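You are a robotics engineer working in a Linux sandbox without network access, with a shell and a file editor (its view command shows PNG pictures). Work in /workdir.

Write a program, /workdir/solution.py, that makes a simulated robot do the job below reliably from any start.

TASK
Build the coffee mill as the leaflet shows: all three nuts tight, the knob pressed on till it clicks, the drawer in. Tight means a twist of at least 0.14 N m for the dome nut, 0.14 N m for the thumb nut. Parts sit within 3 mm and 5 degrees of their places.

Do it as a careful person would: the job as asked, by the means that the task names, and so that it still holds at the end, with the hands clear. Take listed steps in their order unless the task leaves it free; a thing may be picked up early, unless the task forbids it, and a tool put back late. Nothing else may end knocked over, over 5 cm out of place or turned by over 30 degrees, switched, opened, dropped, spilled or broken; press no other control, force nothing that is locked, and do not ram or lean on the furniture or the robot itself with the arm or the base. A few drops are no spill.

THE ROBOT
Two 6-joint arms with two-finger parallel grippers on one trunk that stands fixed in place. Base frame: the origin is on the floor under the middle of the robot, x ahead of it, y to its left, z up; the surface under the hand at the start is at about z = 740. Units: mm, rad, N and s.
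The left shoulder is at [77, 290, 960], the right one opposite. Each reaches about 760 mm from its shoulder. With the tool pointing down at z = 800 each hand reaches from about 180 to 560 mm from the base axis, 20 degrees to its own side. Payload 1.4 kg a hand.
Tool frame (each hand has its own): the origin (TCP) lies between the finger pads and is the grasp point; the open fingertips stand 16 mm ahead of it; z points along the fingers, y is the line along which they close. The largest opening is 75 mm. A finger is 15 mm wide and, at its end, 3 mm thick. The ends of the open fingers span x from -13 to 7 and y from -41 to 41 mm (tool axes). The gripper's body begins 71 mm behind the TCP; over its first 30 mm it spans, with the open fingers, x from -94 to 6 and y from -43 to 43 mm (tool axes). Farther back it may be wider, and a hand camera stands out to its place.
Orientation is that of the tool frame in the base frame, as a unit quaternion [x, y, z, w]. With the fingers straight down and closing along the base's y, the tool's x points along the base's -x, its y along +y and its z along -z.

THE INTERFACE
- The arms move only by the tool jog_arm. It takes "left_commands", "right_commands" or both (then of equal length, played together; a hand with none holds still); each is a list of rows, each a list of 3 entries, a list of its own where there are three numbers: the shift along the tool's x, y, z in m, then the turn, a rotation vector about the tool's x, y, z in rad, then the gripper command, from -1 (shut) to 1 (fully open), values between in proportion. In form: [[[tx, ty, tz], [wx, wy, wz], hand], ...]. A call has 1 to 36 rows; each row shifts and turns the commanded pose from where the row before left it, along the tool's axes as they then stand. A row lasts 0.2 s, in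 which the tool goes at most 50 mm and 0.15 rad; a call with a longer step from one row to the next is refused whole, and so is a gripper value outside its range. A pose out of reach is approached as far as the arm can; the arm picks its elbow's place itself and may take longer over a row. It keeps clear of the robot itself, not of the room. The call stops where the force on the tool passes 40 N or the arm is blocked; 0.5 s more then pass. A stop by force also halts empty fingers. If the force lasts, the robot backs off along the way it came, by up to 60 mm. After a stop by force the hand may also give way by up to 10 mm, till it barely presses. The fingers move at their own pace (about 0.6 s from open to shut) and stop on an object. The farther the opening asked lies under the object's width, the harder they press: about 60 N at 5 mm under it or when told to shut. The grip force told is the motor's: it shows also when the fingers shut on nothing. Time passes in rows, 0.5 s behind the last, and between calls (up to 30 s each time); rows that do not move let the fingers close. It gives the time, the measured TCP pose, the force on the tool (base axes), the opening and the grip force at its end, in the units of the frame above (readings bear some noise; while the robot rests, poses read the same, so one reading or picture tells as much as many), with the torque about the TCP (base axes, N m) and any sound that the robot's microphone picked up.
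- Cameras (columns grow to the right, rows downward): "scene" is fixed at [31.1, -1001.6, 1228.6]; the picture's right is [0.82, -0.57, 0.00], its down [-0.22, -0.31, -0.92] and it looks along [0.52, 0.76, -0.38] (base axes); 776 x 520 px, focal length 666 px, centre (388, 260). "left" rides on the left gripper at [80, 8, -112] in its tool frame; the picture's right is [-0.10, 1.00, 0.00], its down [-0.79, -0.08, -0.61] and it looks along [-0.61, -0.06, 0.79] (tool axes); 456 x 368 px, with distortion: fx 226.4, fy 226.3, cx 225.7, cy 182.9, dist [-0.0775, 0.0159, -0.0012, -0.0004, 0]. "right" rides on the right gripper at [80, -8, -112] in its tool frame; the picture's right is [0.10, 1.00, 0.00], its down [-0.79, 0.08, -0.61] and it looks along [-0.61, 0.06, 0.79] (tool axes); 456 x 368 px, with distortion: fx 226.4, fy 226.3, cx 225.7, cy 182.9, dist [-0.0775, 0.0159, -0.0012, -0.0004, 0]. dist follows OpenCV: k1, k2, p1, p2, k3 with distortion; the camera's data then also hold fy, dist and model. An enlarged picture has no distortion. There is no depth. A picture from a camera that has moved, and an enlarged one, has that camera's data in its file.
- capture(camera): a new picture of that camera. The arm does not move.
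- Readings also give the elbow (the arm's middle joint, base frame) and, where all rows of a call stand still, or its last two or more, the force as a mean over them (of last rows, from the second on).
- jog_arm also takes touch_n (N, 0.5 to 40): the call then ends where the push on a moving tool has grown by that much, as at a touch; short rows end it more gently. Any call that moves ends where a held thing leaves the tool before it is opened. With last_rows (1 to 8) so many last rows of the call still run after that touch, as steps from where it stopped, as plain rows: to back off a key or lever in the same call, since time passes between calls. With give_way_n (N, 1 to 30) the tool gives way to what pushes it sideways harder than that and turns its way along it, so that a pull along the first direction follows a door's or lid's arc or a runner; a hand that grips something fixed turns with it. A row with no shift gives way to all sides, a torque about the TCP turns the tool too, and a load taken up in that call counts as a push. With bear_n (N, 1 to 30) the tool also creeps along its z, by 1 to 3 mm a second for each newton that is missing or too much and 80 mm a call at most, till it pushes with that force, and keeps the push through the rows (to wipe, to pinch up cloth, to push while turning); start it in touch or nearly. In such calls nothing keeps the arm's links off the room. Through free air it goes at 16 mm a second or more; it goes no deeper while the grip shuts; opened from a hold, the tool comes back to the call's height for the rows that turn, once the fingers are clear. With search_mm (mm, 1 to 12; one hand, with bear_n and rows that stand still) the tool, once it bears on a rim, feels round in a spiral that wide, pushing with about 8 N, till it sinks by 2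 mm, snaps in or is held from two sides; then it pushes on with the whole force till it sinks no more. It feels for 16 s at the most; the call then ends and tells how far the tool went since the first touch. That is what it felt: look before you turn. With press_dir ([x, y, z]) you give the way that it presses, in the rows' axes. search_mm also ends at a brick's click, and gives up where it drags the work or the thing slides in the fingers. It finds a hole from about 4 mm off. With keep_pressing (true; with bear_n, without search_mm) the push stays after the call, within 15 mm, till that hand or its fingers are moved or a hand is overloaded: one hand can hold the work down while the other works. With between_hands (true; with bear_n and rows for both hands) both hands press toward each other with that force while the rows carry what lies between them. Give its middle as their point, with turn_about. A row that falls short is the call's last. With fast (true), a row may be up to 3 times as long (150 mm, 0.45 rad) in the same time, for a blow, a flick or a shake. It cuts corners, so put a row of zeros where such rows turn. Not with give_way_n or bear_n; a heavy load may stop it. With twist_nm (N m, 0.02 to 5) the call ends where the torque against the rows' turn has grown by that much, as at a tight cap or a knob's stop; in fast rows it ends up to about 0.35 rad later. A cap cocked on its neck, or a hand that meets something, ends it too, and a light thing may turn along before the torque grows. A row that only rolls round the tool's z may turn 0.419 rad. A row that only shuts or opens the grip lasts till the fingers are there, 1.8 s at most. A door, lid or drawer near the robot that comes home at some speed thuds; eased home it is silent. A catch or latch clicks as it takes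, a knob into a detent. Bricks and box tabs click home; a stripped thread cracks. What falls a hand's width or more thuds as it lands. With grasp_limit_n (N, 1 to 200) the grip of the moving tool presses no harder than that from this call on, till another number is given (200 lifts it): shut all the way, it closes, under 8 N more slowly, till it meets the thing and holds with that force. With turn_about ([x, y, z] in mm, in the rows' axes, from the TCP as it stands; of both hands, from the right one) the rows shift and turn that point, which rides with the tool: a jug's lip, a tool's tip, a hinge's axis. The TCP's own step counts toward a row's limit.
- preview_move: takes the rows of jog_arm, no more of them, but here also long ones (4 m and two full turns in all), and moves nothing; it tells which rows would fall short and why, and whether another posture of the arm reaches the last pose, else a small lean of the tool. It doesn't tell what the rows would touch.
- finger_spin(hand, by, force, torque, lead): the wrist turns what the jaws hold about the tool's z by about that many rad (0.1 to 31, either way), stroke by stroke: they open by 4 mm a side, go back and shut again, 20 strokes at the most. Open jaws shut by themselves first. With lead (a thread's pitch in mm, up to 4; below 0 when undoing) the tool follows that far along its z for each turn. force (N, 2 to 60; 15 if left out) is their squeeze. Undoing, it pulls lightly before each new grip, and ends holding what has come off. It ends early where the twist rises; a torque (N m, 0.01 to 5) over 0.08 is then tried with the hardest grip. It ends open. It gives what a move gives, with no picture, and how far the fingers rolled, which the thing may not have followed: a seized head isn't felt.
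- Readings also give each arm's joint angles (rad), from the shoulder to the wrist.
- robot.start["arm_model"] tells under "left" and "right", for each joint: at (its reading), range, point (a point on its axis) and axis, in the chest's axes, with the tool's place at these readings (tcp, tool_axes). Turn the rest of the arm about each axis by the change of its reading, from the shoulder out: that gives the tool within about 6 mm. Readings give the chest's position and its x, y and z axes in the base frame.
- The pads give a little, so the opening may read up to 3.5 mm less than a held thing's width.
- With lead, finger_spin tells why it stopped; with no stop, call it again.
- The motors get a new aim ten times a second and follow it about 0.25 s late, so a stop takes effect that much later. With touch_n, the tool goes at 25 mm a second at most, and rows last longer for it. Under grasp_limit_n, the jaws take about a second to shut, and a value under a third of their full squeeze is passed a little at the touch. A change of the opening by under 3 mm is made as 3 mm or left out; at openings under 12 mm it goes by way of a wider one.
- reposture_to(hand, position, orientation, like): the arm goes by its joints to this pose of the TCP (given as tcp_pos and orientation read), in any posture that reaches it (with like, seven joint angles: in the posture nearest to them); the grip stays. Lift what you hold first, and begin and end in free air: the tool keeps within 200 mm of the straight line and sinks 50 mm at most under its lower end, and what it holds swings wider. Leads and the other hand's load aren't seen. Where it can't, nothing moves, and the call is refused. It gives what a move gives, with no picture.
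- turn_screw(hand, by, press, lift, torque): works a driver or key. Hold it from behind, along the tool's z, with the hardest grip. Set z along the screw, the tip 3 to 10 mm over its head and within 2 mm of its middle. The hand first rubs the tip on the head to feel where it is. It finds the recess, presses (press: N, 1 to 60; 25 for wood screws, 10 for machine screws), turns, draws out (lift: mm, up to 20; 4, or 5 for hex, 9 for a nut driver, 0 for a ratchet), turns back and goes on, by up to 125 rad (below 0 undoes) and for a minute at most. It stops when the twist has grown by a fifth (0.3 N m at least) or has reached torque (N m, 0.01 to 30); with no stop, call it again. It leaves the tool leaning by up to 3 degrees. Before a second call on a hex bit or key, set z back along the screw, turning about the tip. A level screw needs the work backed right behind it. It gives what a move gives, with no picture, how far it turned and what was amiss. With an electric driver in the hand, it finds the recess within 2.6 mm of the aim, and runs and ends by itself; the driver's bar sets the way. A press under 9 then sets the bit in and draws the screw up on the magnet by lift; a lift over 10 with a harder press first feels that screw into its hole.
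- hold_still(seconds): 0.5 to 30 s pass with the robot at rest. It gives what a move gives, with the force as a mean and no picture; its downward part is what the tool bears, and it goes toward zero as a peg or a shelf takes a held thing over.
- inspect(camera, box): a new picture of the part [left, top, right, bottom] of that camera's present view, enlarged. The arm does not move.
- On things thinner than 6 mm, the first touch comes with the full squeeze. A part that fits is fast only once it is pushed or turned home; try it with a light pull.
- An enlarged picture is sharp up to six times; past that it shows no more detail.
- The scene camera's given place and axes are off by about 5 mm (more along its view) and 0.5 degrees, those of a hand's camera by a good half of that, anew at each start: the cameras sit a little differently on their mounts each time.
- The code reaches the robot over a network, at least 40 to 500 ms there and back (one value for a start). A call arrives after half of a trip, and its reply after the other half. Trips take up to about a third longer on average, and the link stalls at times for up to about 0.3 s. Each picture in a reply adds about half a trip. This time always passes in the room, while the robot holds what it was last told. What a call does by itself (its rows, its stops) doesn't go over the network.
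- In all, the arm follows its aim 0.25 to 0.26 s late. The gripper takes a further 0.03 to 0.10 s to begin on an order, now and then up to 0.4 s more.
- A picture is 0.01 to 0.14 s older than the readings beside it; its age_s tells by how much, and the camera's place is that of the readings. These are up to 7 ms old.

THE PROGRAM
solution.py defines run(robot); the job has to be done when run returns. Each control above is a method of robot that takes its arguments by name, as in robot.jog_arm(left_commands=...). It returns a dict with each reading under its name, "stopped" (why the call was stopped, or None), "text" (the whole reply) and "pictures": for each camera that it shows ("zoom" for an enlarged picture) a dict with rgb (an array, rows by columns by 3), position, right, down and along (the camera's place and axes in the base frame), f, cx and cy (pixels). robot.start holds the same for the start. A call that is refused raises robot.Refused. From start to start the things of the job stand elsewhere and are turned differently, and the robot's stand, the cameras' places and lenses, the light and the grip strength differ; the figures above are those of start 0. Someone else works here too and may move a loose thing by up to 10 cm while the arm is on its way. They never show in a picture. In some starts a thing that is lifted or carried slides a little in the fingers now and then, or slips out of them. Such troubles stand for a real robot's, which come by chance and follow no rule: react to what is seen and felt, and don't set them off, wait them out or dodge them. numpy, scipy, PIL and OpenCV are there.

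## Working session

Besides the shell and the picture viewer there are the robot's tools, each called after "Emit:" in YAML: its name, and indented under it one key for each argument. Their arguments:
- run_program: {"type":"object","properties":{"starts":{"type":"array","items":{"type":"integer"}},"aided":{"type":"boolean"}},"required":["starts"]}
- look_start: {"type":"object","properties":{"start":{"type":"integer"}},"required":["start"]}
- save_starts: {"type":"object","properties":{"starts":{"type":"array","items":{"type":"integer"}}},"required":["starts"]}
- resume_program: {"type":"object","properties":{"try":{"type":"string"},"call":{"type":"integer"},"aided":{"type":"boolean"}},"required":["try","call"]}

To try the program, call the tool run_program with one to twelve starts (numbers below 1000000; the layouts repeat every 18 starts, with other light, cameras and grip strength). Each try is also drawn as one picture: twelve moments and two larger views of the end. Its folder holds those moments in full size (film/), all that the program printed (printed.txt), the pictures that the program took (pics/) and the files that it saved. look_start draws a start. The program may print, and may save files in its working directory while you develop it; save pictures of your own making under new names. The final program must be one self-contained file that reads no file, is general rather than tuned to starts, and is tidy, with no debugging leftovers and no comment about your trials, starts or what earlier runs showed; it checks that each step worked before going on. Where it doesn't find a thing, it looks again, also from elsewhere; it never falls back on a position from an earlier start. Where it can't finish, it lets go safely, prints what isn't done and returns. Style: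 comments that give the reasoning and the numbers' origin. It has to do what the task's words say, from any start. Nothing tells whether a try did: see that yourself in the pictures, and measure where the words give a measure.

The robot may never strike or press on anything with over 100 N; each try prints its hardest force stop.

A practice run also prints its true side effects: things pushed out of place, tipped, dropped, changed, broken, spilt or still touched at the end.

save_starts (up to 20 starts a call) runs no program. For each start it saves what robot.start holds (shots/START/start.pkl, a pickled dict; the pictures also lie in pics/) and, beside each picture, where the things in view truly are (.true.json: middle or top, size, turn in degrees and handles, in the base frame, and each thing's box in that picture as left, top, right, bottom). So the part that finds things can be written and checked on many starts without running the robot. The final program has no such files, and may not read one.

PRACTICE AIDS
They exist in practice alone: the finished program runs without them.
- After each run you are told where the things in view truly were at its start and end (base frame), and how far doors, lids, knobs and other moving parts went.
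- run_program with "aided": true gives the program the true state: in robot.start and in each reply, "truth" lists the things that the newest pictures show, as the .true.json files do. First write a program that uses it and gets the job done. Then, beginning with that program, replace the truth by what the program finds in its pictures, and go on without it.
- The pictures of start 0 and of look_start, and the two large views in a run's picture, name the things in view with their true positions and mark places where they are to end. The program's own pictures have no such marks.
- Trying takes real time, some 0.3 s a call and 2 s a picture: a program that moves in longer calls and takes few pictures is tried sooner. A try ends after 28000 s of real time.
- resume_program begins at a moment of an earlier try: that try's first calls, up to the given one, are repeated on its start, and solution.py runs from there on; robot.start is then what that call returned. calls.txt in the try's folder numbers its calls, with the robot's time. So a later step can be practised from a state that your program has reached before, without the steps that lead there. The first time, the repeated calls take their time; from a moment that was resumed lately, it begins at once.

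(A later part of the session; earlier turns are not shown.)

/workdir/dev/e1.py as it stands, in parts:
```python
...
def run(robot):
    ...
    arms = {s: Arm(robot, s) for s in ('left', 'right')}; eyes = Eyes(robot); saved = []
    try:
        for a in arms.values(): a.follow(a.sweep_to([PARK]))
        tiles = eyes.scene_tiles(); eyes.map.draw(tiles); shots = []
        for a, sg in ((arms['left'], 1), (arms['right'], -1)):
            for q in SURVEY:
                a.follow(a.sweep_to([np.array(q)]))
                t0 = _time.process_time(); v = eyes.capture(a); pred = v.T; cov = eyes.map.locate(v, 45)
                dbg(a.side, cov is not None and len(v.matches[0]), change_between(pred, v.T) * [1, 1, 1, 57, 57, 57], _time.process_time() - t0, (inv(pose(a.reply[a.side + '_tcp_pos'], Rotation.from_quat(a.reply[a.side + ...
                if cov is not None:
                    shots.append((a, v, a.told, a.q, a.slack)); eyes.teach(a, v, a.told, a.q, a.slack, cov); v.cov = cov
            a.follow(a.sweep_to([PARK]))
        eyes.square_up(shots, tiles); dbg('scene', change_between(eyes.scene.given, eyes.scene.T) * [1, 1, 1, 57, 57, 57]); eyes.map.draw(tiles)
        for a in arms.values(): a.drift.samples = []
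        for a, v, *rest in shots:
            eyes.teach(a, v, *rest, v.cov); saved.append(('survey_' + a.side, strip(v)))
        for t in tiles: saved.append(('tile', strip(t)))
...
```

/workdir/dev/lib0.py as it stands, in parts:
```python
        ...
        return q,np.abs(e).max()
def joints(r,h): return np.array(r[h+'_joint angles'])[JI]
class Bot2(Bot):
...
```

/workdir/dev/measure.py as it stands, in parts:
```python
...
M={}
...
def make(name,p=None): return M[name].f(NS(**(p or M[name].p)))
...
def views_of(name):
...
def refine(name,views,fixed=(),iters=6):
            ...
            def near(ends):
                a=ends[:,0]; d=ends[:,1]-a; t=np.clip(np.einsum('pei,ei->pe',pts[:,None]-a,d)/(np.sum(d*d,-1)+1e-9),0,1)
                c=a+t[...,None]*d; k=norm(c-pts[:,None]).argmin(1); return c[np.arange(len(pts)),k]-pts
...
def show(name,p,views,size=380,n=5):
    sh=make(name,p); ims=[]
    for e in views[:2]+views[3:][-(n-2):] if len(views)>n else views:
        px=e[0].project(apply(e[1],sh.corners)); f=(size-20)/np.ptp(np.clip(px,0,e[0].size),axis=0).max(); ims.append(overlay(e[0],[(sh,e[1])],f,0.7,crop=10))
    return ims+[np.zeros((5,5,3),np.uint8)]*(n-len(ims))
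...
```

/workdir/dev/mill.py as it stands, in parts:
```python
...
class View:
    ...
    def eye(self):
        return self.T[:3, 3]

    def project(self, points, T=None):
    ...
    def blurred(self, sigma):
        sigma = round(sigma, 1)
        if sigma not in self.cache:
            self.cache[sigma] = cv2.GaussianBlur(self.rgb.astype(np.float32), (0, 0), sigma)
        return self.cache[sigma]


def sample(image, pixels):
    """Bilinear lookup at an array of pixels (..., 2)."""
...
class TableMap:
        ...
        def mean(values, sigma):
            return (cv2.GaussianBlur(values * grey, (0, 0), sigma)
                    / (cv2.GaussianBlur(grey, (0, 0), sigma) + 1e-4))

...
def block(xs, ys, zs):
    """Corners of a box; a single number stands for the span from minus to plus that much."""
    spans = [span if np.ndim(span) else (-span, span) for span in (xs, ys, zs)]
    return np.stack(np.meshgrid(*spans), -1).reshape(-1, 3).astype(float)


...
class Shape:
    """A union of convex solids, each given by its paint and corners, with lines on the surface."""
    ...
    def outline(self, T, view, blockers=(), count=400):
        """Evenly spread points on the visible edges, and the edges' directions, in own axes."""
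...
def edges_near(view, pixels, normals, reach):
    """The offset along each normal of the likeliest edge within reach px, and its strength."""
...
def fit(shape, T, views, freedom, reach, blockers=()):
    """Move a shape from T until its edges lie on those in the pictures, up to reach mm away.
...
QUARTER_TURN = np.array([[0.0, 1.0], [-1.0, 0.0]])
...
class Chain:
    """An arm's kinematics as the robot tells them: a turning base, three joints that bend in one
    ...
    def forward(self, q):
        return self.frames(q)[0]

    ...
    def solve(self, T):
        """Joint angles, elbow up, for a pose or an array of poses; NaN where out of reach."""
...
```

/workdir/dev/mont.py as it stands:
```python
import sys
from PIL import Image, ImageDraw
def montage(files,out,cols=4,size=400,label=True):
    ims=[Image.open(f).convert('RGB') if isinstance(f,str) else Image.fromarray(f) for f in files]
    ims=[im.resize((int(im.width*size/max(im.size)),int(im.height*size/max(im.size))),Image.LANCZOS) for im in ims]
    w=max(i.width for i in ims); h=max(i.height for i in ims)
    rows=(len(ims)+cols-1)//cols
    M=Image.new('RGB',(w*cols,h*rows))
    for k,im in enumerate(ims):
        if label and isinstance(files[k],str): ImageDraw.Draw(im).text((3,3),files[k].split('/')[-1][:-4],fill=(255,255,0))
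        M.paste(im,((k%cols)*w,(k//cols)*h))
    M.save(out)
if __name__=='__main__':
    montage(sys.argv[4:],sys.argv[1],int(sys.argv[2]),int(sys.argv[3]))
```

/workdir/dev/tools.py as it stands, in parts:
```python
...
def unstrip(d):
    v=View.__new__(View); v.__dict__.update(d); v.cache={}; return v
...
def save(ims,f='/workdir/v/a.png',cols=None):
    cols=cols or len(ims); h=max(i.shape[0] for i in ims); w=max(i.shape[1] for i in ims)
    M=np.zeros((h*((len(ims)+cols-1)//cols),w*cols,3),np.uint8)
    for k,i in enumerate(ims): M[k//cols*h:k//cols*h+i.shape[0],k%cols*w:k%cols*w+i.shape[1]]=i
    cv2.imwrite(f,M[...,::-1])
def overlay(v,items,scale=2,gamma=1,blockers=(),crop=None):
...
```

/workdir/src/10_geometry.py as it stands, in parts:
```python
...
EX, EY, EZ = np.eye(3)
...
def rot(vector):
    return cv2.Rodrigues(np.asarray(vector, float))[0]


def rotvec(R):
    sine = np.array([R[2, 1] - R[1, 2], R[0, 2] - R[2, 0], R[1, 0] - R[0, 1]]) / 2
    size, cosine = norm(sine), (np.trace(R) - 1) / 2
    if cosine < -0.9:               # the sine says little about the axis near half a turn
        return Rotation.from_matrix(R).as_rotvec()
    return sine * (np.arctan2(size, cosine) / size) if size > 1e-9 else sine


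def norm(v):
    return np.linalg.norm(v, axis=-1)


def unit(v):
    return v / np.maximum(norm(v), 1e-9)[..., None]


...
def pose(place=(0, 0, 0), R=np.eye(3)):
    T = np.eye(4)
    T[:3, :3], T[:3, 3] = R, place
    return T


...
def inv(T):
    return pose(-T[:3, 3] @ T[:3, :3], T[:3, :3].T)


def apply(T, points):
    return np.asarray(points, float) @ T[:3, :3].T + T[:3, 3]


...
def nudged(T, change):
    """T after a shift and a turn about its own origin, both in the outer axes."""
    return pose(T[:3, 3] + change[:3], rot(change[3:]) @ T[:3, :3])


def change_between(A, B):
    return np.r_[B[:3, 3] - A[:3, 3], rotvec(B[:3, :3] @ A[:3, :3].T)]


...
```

View /workdir/v/b.png

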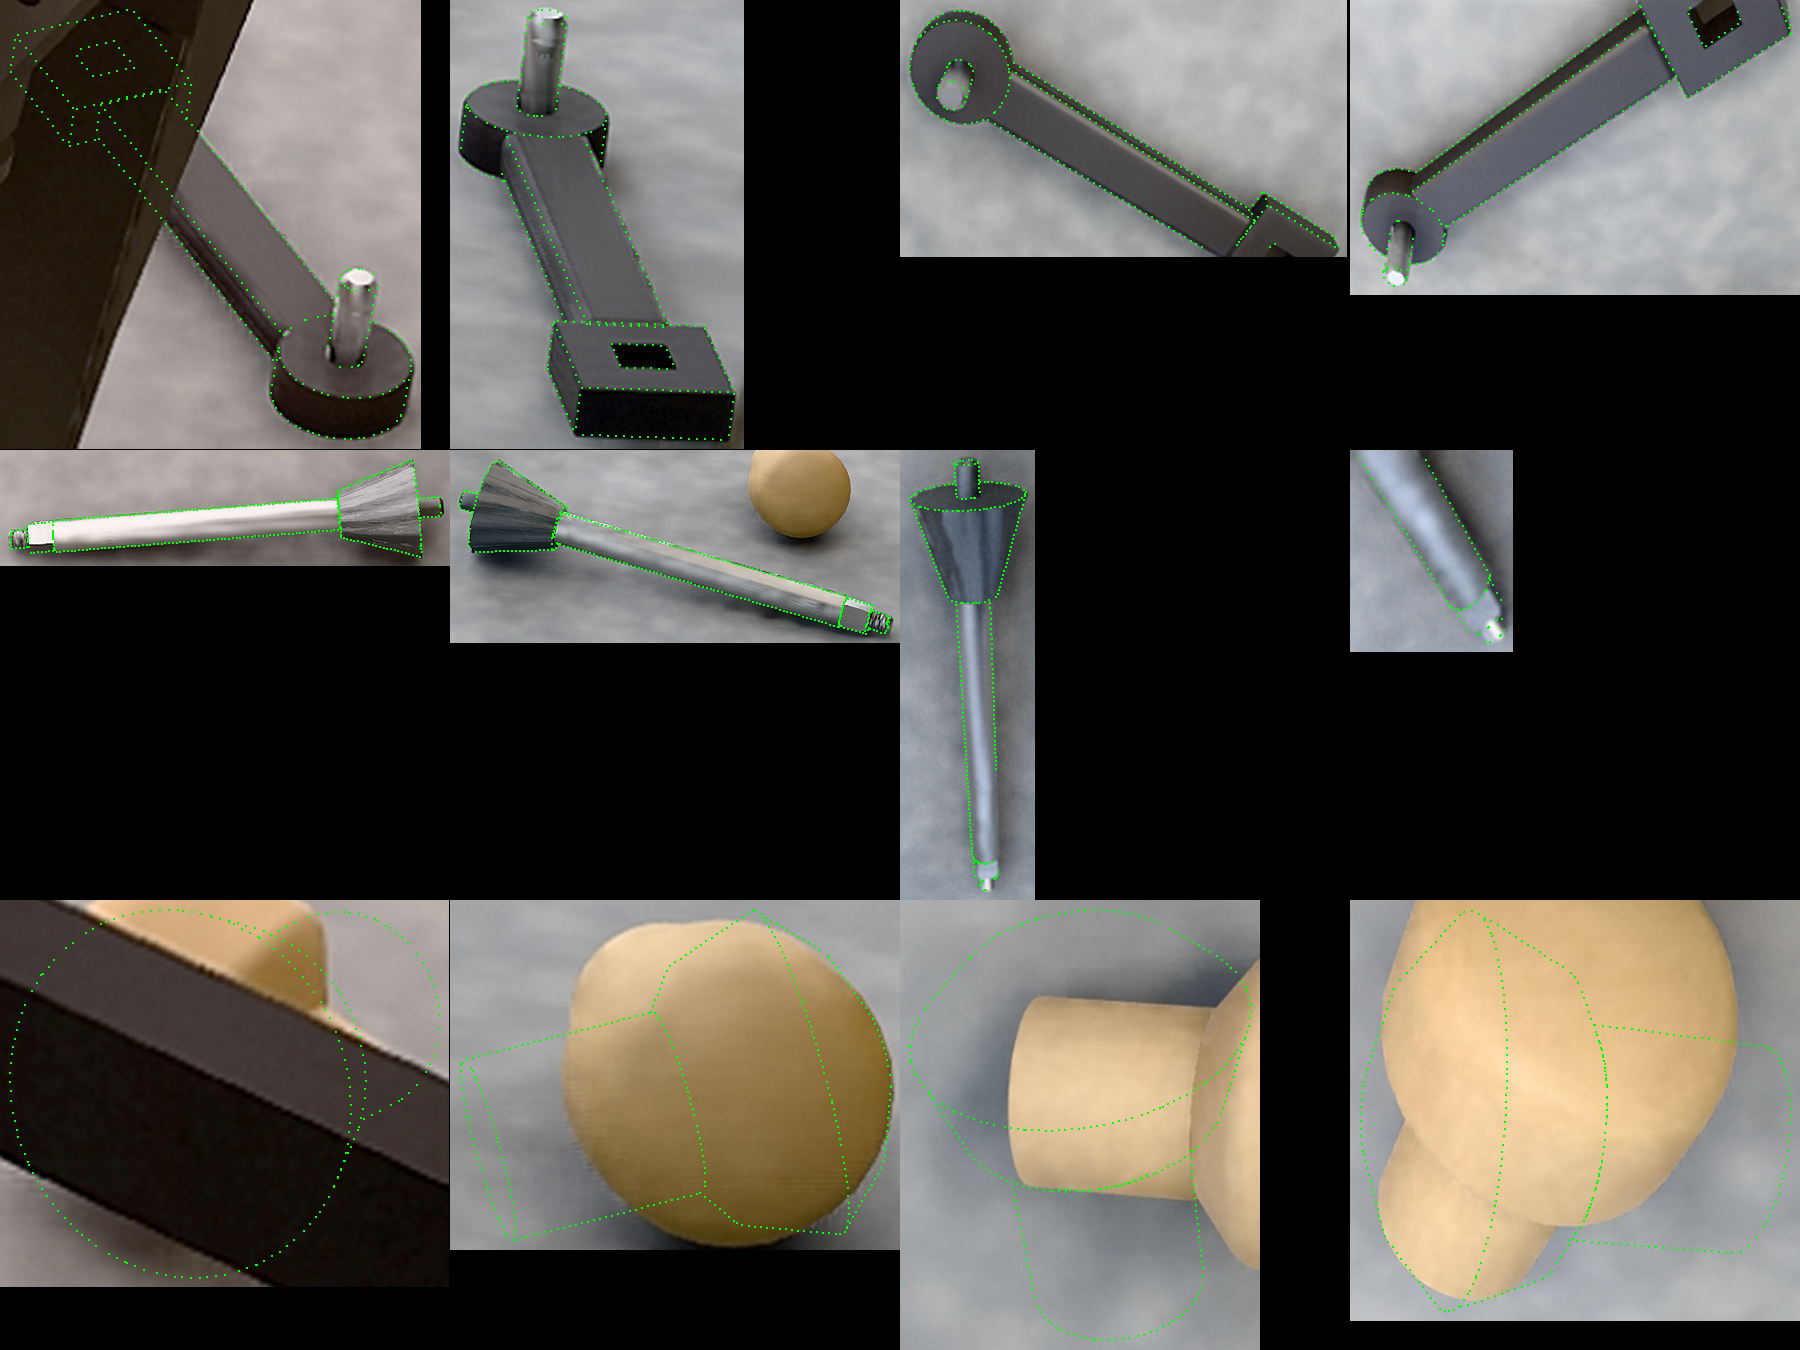

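View /workdir/v/c.png

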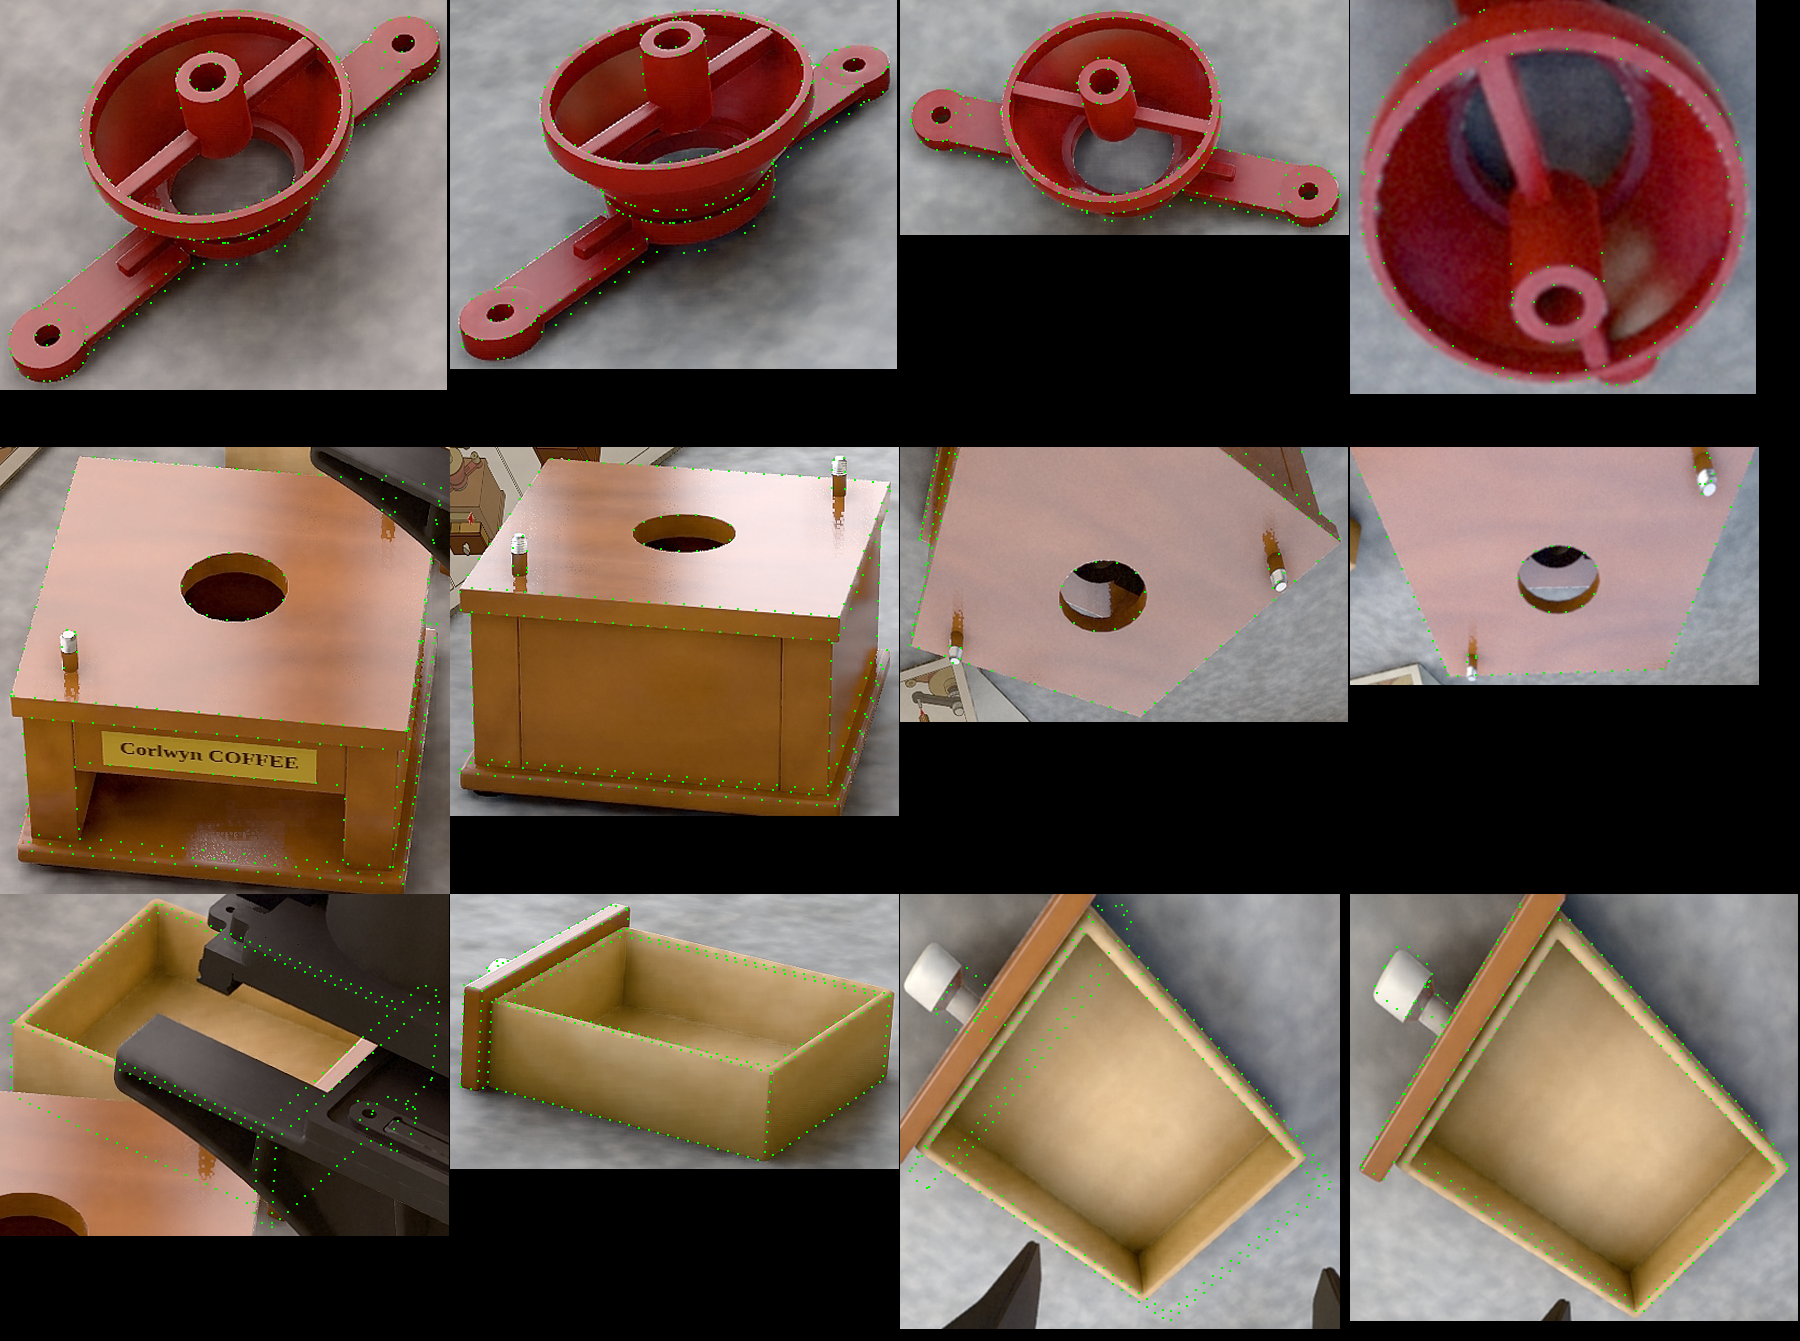

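```bash
cd /workdir && export OMP_NUM_THREADS=1 OPENBLAS_NUM_THREADS=1; time python3 - <<'E'
import sys; sys.path.insert(0,'/workdir/dev')
from measure import *
M['knob'].p.update(z1=19,z2=24,r2=14.5,z3=31,r3=15,z4=36.5,r4=11,z5=39,r5=4)
name='knob'; sh=make(name); vs=[]
for v,T,scene in views_of(name):
    if scene: continue
    c=apply(T,sh.middle); best=(0,)
    for a in np.arange(0,6.28,0.25):
        R=rot(EZ*a)@rot(EX*np.radians(76)); T1,s=fit(sh,pose(c-R@sh.middle,R),[v],np.diag([5,5,0.01,0.001,0.001,0.2]),5)
        if s>best[0]: best=(s,T1)
    vs.append([v,best[1],False,best[0]])
p=refine(name,vs,[],8); pickle.dump((p,vs),open(f'/workdir/v/m_{name}.pkl','wb')); ims=show(name,p,vs,400,4)
for name in ('ring','dome'):
    p,vs=pickle.load(open(f'/workdir/v/m_{name}.pkl','rb')); ims+=show(name,p,vs[1:],400,4)
save(ims,cols=4)
E
```

```text
knob r0=9.10, z1=17.96, z2=22.93, r2=14.95, z3=33.54, r3=15.11, z4=36.54, r4=13.09, z5=39.06, r5=6.57  scores [0.71 0.74 0.68 0.74 0.64 0.64 0.67 0.59]
real	0m22.558s
user	0m22.116s
sys	0m0.420s
```

View /workdir/v/a.png

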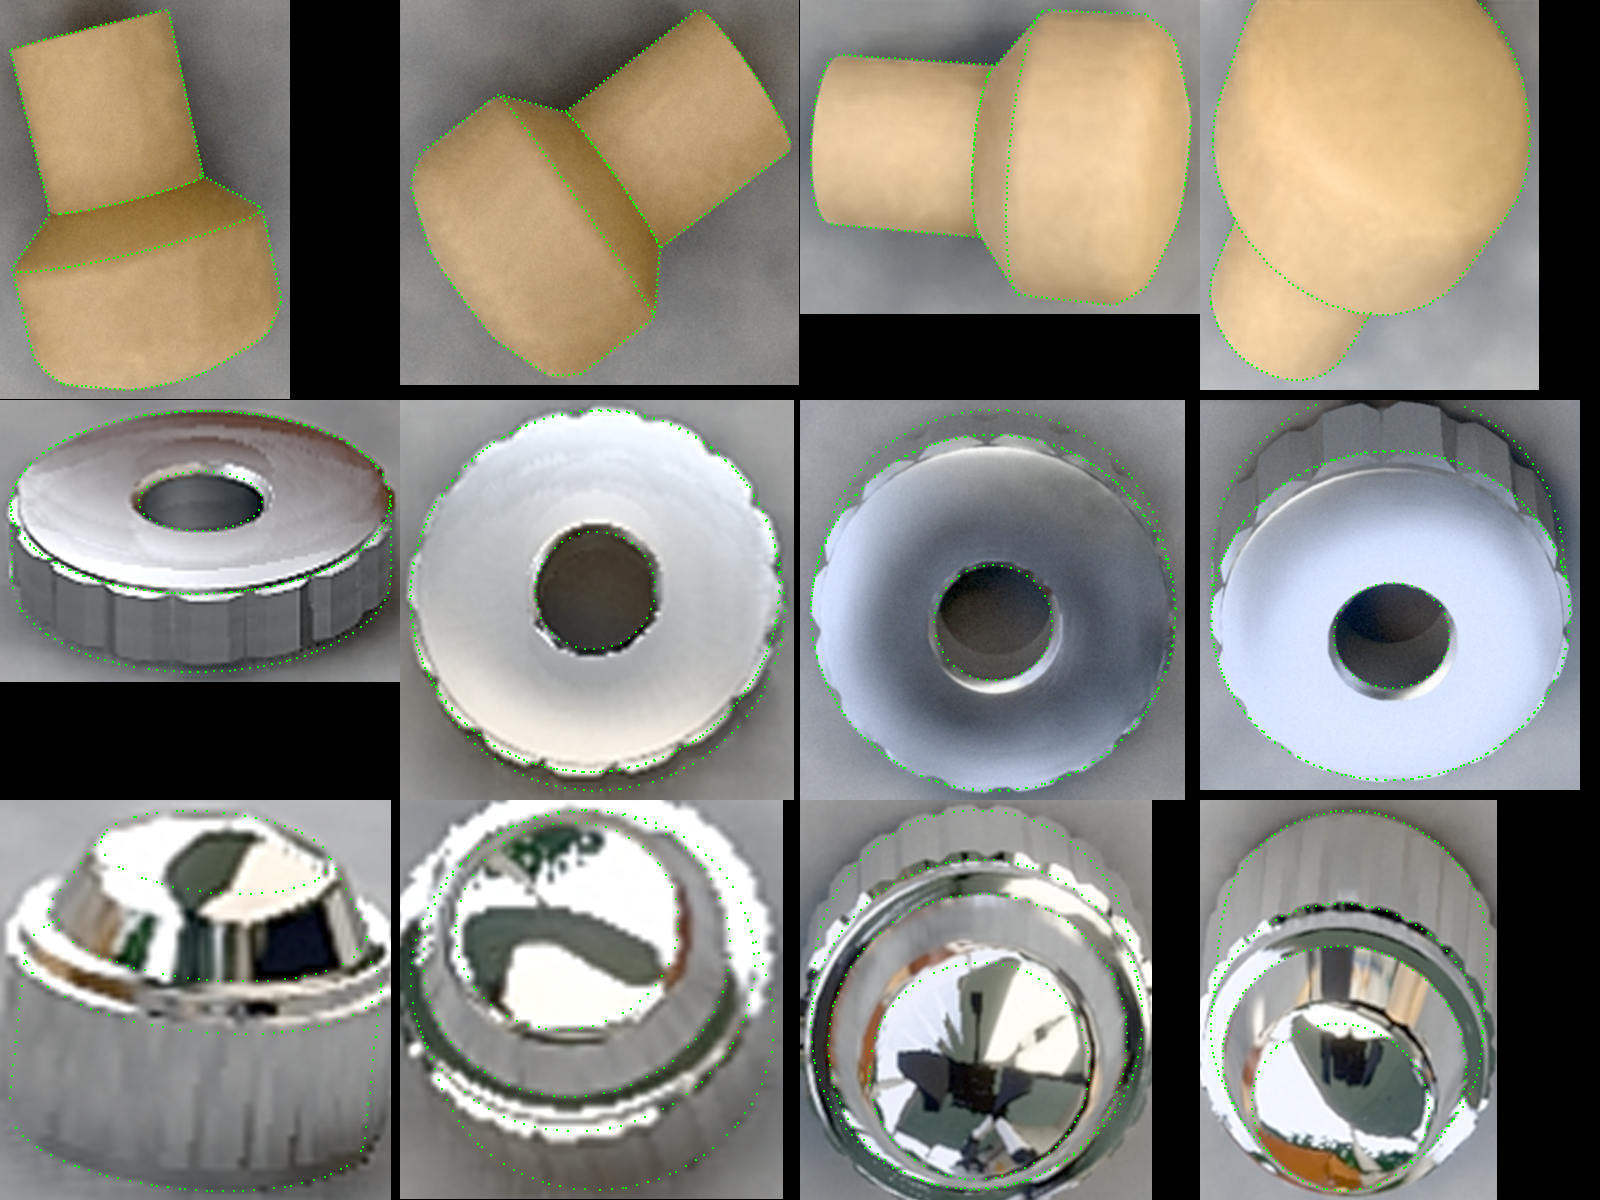

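```bash
cd /workdir && export OMP_NUM_THREADS=1 OPENBLAS_NUM_THREADS=1; cat > dev/rz.py <<'E'
import sys; sys.path.insert(0,'/workdir/dev')
from measure import *
def rzmap(vs,R,Z,step=0.1):
    r=np.arange(2,R,step); z=np.arange(-1,Z,step); a=np.linspace(0,2*np.pi,90,endpoint=False); acc=0
    P=np.stack(np.broadcast_arrays(r[None,:,None]*np.cos(a),r[None,:,None]*np.sin(a),z[:,None,None]),-1); t=np.stack([-np.sin(a),np.cos(a),0*a],-1)
    for v,T in vs:
        L=np.log(v.blurred(1.0)+15); gx=cv2.Sobel(L,cv2.CV_32F,1,0)/4; gy=cv2.Sobel(L,cv2.CV_32F,0,1)/4
        W=apply(T,P); px=v.project(W); n=unit(v.project(W+0.1*t@T[:3,:3].T)-px)@QUARTER_TURN
        g=norm(sample(gx,px)*n[...,:1]+sample(gy,px)*n[...,1:])/1.73
        acc=acc+(g/(g+0.15)).mean(-1)
    return r,z,acc/len(vs)
def peaks(r,z,m,n=8):
    from scipy.ndimage import maximum_filter
    k=np.argwhere((m==maximum_filter(m,7))); k=sorted(k,key=lambda i:-m[i[0],i[1]])[:n]
    return [(round(r[j],2),round(z[i],2),round(float(m[i,j]),2)) for i,j in k]
if __name__=='__main__':
  ims=[]
  for name,R,Z,upd in (('ring',19,11,dict(r=17.2,h1=7.2,rt=16.3,ri=6.0)),('thumb',13,15,dict(r=10.8,h1=11,rt=10,ri=3.35)),('dome',13,20,dict(r=10.9,h1=9.5,r1=8.7,h2=10.5,r2=6.3,h3=16)),('sleeve',11,14,{}),('burr',29,35,{})):
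    p,vs=pickle.load(open(f'/workdir/v/m_{name}.pkl','rb')); p.update(upd); sh=make(name,p); use=[]
    for v,T,scene,s in vs:
        if scene: continue
        T,s=fit(sh,T,[v],np.diag([5,5,0.01,0,0,0]),1.5); use.append((v,T))
    r,z,m=rzmap(use,R,Z,0.1 if R<20 else 0.2); print(name,[(float(a),float(b),c) for a,b,c in peaks(r,z,m)])
    im=cv2.applyColorMap((255*(m-m.min())/np.ptp(m)).astype(np.uint8),cv2.COLORMAP_INFERNO)[::-1,:,::-1]; ims.append(cv2.resize(im,None,fx=2.2,fy=2.2))
  save(ims)
E
python3 dev/rz.py
```

```text
ring [(5.7, 7.3, 0.68), (17.3, 7.6, 0.45), (4.7, 4.0, 0.4), (16.8, 8.7, 0.39), (5.4, 1.6, 0.32), (5.6, 1.2, 0.32), (3.6, 0.9, 0.29), (2.9, -1.0, 0.27)]
thumb [(3.4, 12.0, 0.81), (11.0, 11.0, 0.58), (10.5, 11.6, 0.54), (2.3, 14.9, 0.37), (10.9, 2.5, 0.36), (9.9, 9.4, 0.36), (10.8, 1.7, 0.35), (10.6, 1.0, 0.35)]
dome [(9.8, 8.5, 0.58), (9.8, 8.0, 0.57), (6.5, 12.8, 0.57), (9.0, 10.9, 0.57), (9.5, 9.5, 0.55), (6.8, 14.7, 0.54), (10.2, 10.9, 0.54), (11.0, 9.6, 0.53)]
sleeve [(8.9, 12.0, 0.73), (5.6, 11.6, 0.55), (6.3, 12.0, 0.53), (9.0, 5.4, 0.42), (9.0, 0.7, 0.41), (8.9, 3.3, 0.4), (9.0, 3.9, 0.4), (9.1, 8.9, 0.39)]
burr [(16.0, 32.8, 0.74), (11.4, 23.8, 0.66), (18.6, 32.8, 0.55), (27.0, 23.8, 0.46), (19.6, 31.0, 0.46), (13.8, 18.2, 0.43), (17.6, 29.0, 0.41), (18.2, 30.8, 0.41)]
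```

View /workdir/v/a.png

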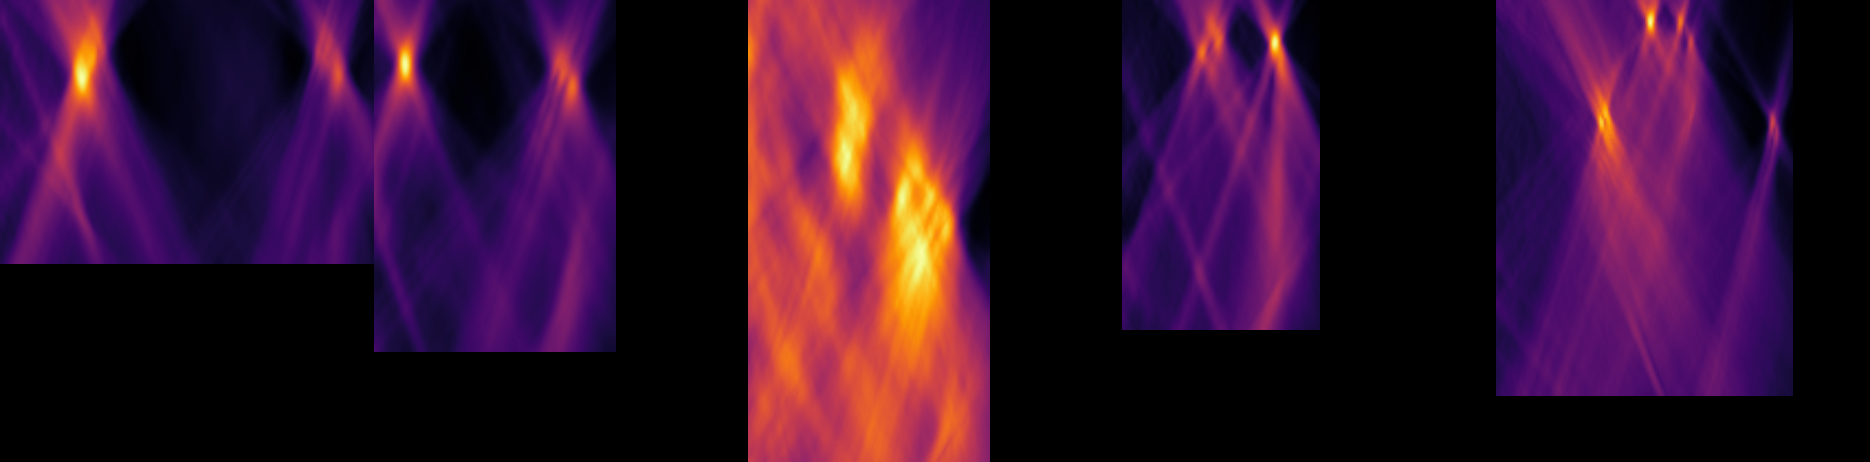

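```bash
cd /workdir && export OMP_NUM_THREADS=1 OPENBLAS_NUM_THREADS=1; cat > dev/fingers.py <<'E'
import sys; sys.path.insert(0,'/workdir/dev')
from measure import *
def fingers(p,w):
    sol=[]
    for sg in (1,-1):
        lv=[block((p.x0,7),(w/2+p.i0,w/2+p.t0),[16]),block((p.x1,7),(w/2+p.i1,w/2+p.t1),[p.z1]),block((p.x2,7),(w/2+p.i2,w/2+p.t2),[-33])]
        sol+=[(0,np.vstack(lv[k:k+2])*[1,sg,1]) for k in range(2)]
    sh=Shape(*sol); sh.sharp[:]=False; return sh
P=dict(x0=-6,t0=3,x1=-36,t1=8,z1=-12,x2=-60,t2=15,i0=0,i1=0,i2=0.5)
if __name__=='__main__':
  ims=[]; rows=[]; mounts=[]
  for s in range(9):
    saved,log,truth,st=pickle.load(open(f'/workdir/runs/008_start{s}/log.pkl','rb'))
    for n,d,x in saved:
        if n.endswith('_fingers') or n.endswith('_narrow'):
            v=unstrip(d); v.T=inv(x[0])@v.T; 
            g=inv(x[0])@v.given
            nom=pose((80,8 if n[0]=='l' else -8,-112),v.T[:3,:3]); 
            sh=fingers(NS(**P),x[3]); T,sc=fit(sh,np.eye(4),[v],np.diag([3,3,3,0.001,0.001,0.001]),5)
            print(s,n,x[3],v.T[:3,3],rotvec(v.T[:3,:3])*57.3,'->',(inv(T)@v.T)[:3,3],round(sc,2))
            if s in(2,5): ims.append(overlay(v,[(sh,T)],1,0.6))
  save(ims,cols=4)
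E
python3 dev/fingers.py
```

```text
0 left_fingers 75.0 [  79.79    6.69 -111.31] [-28.48 -31.39  91.68] -> [  80.09    7.18 -108.19] 0.4
0 left_narrow 25.2 [  79.79    6.69 -111.31] [-28.48 -31.4   91.68] -> [  79.88    7.24 -109.13] 0.66
0 right_fingers 75.0 [  80.81   -7.03 -111.76] [-30.58 -27.69  81.06] -> [  82.76   -7.96 -110.56] 0.35
0 right_narrow 25.4 [  80.81   -7.03 -111.76] [-30.57 -27.7   81.06] -> [  83.05   -7.77 -113.23] 0.6
1 left_fingers 75.0 [  79.      7.61 -111.23] [-28.36 -31.32  91.88] -> [  84.22    7.11 -112.85] 0.47
1 left_narrow 25.2 [  79.      7.61 -111.23] [-28.36 -31.31  91.88] -> [  84.25    7.05 -115.  ] 0.69
1 right_fingers 75.0 [  81.13   -7.92 -111.51] [-30.61 -27.77  81.25] -> [  80.15  -10.18 -106.54] 0.4
1 right_narrow 24.9 [  81.14   -7.93 -111.61] [-30.61 -27.77  81.25] -> [  80.26  -10.29 -106.8 ] 0.69
2 left_fingers 74.9 [  79.34    7.61 -111.15] [-28.5  -31.53  91.68] -> [  82.33   10.4  -109.36] 0.38
2 left_narrow 25.1 [  79.34    7.61 -111.15] [-28.51 -31.53  91.69] -> [  82.89   10.53 -111.41] 0.68
2 right_fingers 74.9 [  80.86   -8.31 -111.97] [-30.6  -27.72  81.14] -> [  75.73   -7.9  -105.88] 0.35
2 right_narrow 25.5 [  80.86   -8.31 -111.97] [-30.59 -27.72  81.14] -> [  76.23   -8.03 -107.91] 0.64
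3 left_fingers 75.0 [  81.42    7.74 -111.36] [-28.4  -31.44  91.79] -> [  85.46    8.02 -109.53] 0.47
3 left_narrow 25.5 [  81.35    7.68 -111.37] [-28.4  -31.44  91.8 ] -> [  86.11    8.04 -111.53] 0.69
3 right_fingers 75.0 [  79.29   -7.04 -111.55] [-30.53 -27.69  81.08] -> [  79.82   -9.28 -106.11] 0.39
3 right_narrow 25.5 [  79.29   -7.04 -111.55] [-30.53 -27.69  81.08] -> [  80.51   -9.28 -108.91] 0.64
4 left_fingers 75.0 [  80.54    7.08 -111.25] [-28.37 -31.37  91.82] -> [  80.18    8.65 -108.57] 0.39
4 left_narrow 24.6 [  80.54    7.08 -111.25] [-28.37 -31.37  91.82] -> [  85.15    8.81 -108.45] 0.69
4 right_fingers 75.0 [  79.96   -6.98 -111.47] [-30.53 -27.67  81.23] -> [  80.63   -8.25 -107.76] 0.38
4 right_narrow 24.8 [  79.96   -6.98 -111.47] [-30.53 -27.67  81.23] -> [  80.95   -8.37 -109.88] 0.62
5 left_fingers 75.0 [  79.89    9.11 -111.45] [-28.3  -31.39  91.77] -> [  81.46   10.23 -109.1 ] 0.43
5 left_narrow 25.3 [  79.89    9.11 -111.45] [-28.3  -31.39  91.77] -> [  81.7    10.25 -111.44] 0.73
5 right_fingers 75.0 [  79.64   -8.54 -111.53] [-30.51 -27.69  81.1 ] -> [  82.74   -6.99 -110.56] 0.4
5 right_narrow 25.4 [  79.72   -8.61 -111.52] [-30.51 -27.69  81.11] -> [  82.15   -6.92 -111.56] 0.64
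6 left_fingers 74.9 [  80.66    7.63 -111.04] [-28.42 -31.4   91.76] -> [  82.41    7.99 -109.15] 0.46
6 left_narrow 24.6 [  80.74    7.69 -111.02] [-28.42 -31.4   91.76] -> [  82.34    8.16 -110.78] 0.7
6 right_fingers 74.9 [  79.39   -7.15 -111.76] [-30.59 -27.7   81.19] -> [  78.12   -8.19 -103.86] 0.38
6 right_narrow 24.6 [  79.47   -7.21 -111.75] [-30.59 -27.7   81.19] -> [  78.41   -8.21 -105.28] 0.65
7 left_fingers 75.1 [  79.73    7.16 -111.19] [-28.35 -31.4   91.74] -> [  81.75    5.32 -106.3 ] 0.44
7 left_narrow 25.1 [  79.73    7.16 -111.19] [-28.35 -31.4   91.74] -> [  81.93    5.21 -107.48] 0.67
7 right_fingers 75.1 [  80.37   -7.   -111.87] [-30.5  -27.79  81.06] -> [  77.09   -9.33 -105.59] 0.39
7 right_narrow 25.1 [  80.38   -7.01 -111.97] [-30.5  -27.79  81.05] -> [  77.92   -9.3  -108.94] 0.62
8 left_fingers 75.0 [  80.78    7.06 -111.18] [-28.34 -31.3   91.71] -> [  81.51    8.22 -107.41] 0.44
8 left_narrow 25.3 [  80.78    7.06 -111.18] [-28.34 -31.3   91.71] -> [  81.6     8.21 -109.69] 0.67
8 right_fingers 75.0 [  79.74   -7.37 -111.73] [-30.48 -27.61  81.05] -> [  81.57   -9.65 -109.41] 0.36
8 right_narrow 24.9 [  79.74   -7.37 -111.73] [-30.47 -27.6   81.04] -> [  82.31   -9.74 -112.43] 0.61
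```

View /workdir/v/a.png

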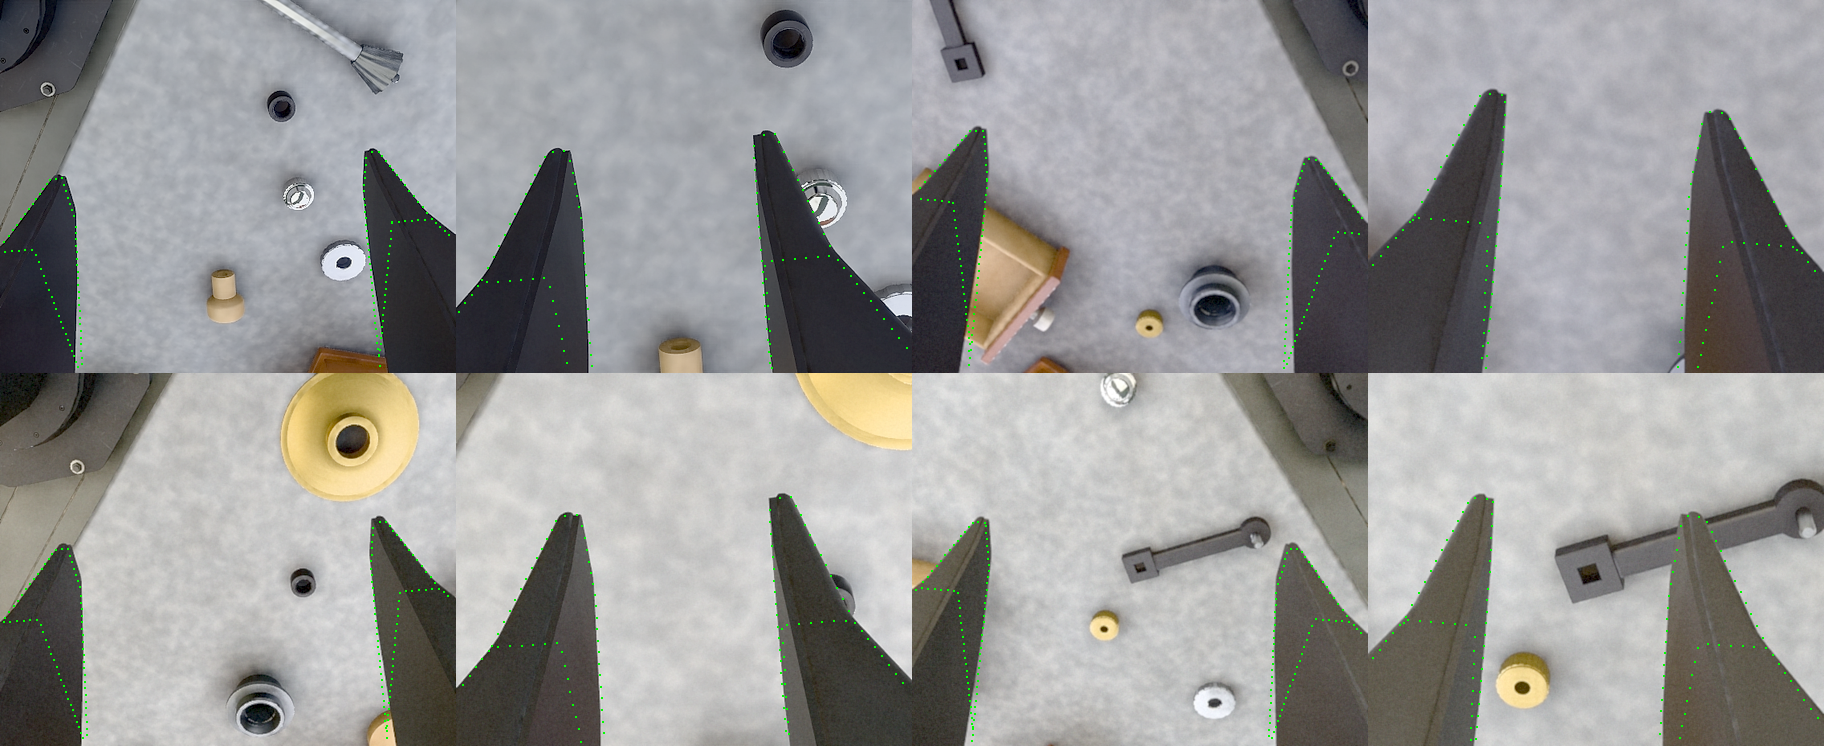

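```bash
cd /workdir && export OMP_NUM_THREADS=1 OPENBLAS_NUM_THREADS=1; python3 - <<'E'
import sys; sys.path.insert(0,'/workdir/dev')
from tools import *
for s in (0,3):
    saved,log,truth,st=pickle.load(open(f'/workdir/runs/008_start{s}/log.pkl','rb'))
    for side in ('left','right'):
        ch=Chain(st,side); pics=[d for n,d,x in saved if n==side]; k=0; last=None; prev=None; A=[];B=[];C=[]
        for n,name,kw,r in log:
            if name=='jog_arm': last=r
            if name=='capture' and kw['camera']==side:
                if last[side+'_grip_width']<50: continue
                g=pics[k]['given']; k+=1
                told=pose(last[side+'_tcp_pos'],Rotation.from_quat(last[side+'_orientation']).as_matrix()); F=ch.forward(np.array(last[side+'_joint angles'])[Chain.JOINTS])
                f=lambda T:np.r_[T[:3,3],rotvec(T[:3,:3])*57.3]
                A.append(f(inv(told)@g));B.append(f(inv(F)@g));C.append(change_between(F,told)*[1,1,1,57,57,57])
        print(s,side,'told-cam',np.std(A,0),'fk-cam',np.std(B,0),'fk-told',np.std(C,0),np.mean(C,0))
        if s==0 and side=='left': print(np.array(A)); print(np.array(C))
E
```

```text
0 left told-cam [0.74 0.45 0.14 0.05 0.05 0.05] fk-cam [0.57 0.27 0.22 0.07 0.06 0.04] fk-told [0.26 0.3  0.29 0.07 0.05 0.07] [ 0.14  0.25  0.01 -0.03 -0.02  0.  ]
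[[  80.85    7.3  -111.31  -28.49  -31.42   91.81]
 [  81.16    7.64 -111.47  -28.38  -31.4    91.7 ]
 [  79.74    6.59 -111.38  -28.56  -31.34   91.67]
 [  79.66    6.86 -111.06  -28.48  -31.37   91.74]
 [  79.62    6.89 -111.25  -28.49  -31.28   91.78]
 [  79.46    6.99 -111.23  -28.54  -31.34   91.71]
 [  81.26    7.96 -111.08  -28.46  -31.41   91.77]]
[[-0.42  0.07 -0.39 -0.09  0.06  0.11]
 [ 0.15  0.87  0.19  0.06 -0.06  0.02]
 [ 0.07  0.11  0.07  0.03  0.06 -0.14]
 [ 0.22  0.37  0.51 -0.01 -0.1  -0.02]
 [ 0.29 -0.13  0.09 -0.13 -0.02 -0.02]
 [ 0.23  0.34 -0.09  0.02 -0.04  0.02]
 [ 0.46  0.11 -0.33 -0.09 -0.01  0.05]]
0 right told-cam [0.58 0.79 0.16 0.04 0.04 0.03] fk-cam [0.58 0.81 0.25 0.06 0.03 0.04] fk-told [0.21 0.23 0.19 0.05 0.03 0.03] [-0.   -0.   -0.18 -0.03 -0.01  0.04]
3 left told-cam [0.22 0.76 0.06 0.06 0.08 0.07] fk-cam [0.23 0.83 0.14 0.07 0.08 0.05] fk-told [0.25 0.4  0.21 0.05 0.07 0.04] [-0.07 -0.   -0.4   0.01 -0.01  0.02]
3 right told-cam [0.87 0.4  0.23 0.04 0.08 0.04] fk-cam [0.78 0.26 0.28 0.05 0.05 0.04] fk-told [0.13 0.2  0.19 0.04 0.03 0.07] [-0.07 -0.08 -0.22  0.01 -0.03 -0.02]
```

```bash
cd /workdir && export OMP_NUM_THREADS=1 OPENBLAS_NUM_THREADS=1; cat > dev/fingers.py <<'E'
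import sys; sys.path.insert(0,'/workdir/dev')
from measure import *
def fingers(p,w):
    sol=[]
    for sg in (1,-1):
        a=np.array([[7,p.i0,16],[7,p.t0,16],[p.x0,p.ia,16],[p.x0,p.t0,16],[7,p.i1,p.z1],[7,p.t1,p.z1],[p.x1,p.i1,p.z1],[p.x1,p.t1-2,p.z1]])+[0,w/2,0]
        sol.append((0,a*[1,sg,1]))
    sh=Shape(*sol); k=np.any(sh.ends[:,:,2]>0,1); sh.ends,sh.sides=sh.ends[k],sh.sides[k]; sh.sharp=np.zeros(k.sum(),bool); return sh
p=dict(x0=-6,t0=3,x1=-36,t1=8,z1=-12,i0=0,ia=0,i1=0.5)
hands=[]
for s in range(9):
    saved,log,truth,st=pickle.load(open(f'/workdir/runs/008_start{s}/log.pkl','rb'))
    for side in ('left','right'):
        vs=[]
        for n,d,x in saved:
            if n in(side+'_fingers',side+'_narrow'):
                v=unstrip(d); v.T=pose((80.2,7.5 if side=='left' else -7.5,-111.5),(inv(x[0])@v.T)[:3,:3]); vs.append((v,x[3]))
        T,_=fit(fingers(NS(**p),vs[1][1]),np.eye(4),[vs[1][0]],np.diag([3,3,3,0,0,0.0]),5)
        hands.append([vs,T])
keys=[k for k in p if k!='z1']; fr=np.diag([2,2,2,0.003,0.003,0.003])
for it in range(10):
    H=np.eye(len(keys))/4; g=np.zeros(len(keys)); keep=[]; res=[]
    for h in hands:
        T=h[1]; A=np.eye(6); B=np.zeros((6,len(keys))); b=-change_between(np.eye(4),T)/np.diag(fr)
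        for v,w in h[0]:
            sh=fingers(NS(**p),w); others=[fingers(NS(**{**p,k:p[k]+0.02}),w) for k in keys]
            pts,al=sh.outline(T,v,count=300); W=apply(T,pts); px=v.project(W); n=unit(v.project(W+0.1*al@T[:3,:3].T)-px)@QUARTER_TURN
            span=6 if it<4 else 3; off,st=edges_near(v,px,n,span)
            push=np.stack([np.sum((v.project(W+0.1*a)-px)*n,-1)/0.1 for a in np.eye(3)],-1); Jp=np.c_[push,np.cross(W-T[:3,3],push)]@fr
            def near(ends):
                a=ends[:,0]; d=ends[:,1]-a; t=np.clip(np.einsum('pei,ei->pe',pts[:,None]-a,d)/(np.sum(d*d,-1)+1e-9),0,1)
                c=a+t[...,None]*d; k=norm(c-pts[:,None]).argmin(1); return c[np.arange(len(pts)),k]-pts
            Js=np.stack([np.sum((near(o.ends)@T[:3,:3].T)*push,-1)/0.02 for o in others],-1)
            wt=st/(1+(off/(span/3))**2)/(span/2)**2; res.append(np.median(abs(off)))
            A+=(Jp.T*wt)@Jp; B+=(Jp.T*wt)@Js; b+=(Jp.T*wt)@off; H+=(Js.T*wt)@Js; g+=(Js.T*wt)@off
        Ai=np.linalg.inv(A); H-=B.T@Ai@B; g-=B.T@Ai@b; keep.append((Ai,B,b))
    d=np.linalg.solve(H,g)
    for k,x in zip(keys,d): p[k]+=x
    for h,(Ai,B,b) in zip(hands,keep): h[1]=nudged(h[1],fr@(Ai@(b-B@d)))
print({k:round(float(x),2) for k,x in p.items()},np.mean(res))
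E=np.array([change_between(np.eye(4),h[1])*[1,1,1,57,57,57] for h in hands]); print(E.mean(0),E.std(0))
D=[]
for h in hands:
    for v,w in h[0]:
        T,sc=fit(fingers(NS(**p),w),np.eye(4),[v],np.diag([3,3,3,0,0,0.0]),6); D.append(np.r_[T[:3,3]-h[1][:3,3],sc])
D=np.array(D); print(D[0::2].mean(0),D[0::2].std(0),D[1::2].mean(0),D[1::2].std(0))
save([overlay(v,[(fingers(NS(**p),w),h[1])],1.5,0.6) for h in hands[4:6] for v,w in h[0]],cols=2)
E
python3 dev/fingers.py
```

```text
{'x0': -4.46, 't0': 2.87, 'x1': -26.27, 't1': 7.88, 'z1': -12.0, 'i0': 0.07, 'ia': 0.04, 'i1': 0.08} 0.2933474662170419
[-1.51  0.24 -0.81  0.04  0.01 -0.02] [2.51 1.57 2.72 0.07 0.07 0.15]
[-0.04  0.   -0.11  0.96] [0.1  0.06 0.1  0.02] [-0.02  0.    0.13  0.97] [0.2  0.03 0.44 0.02]
```

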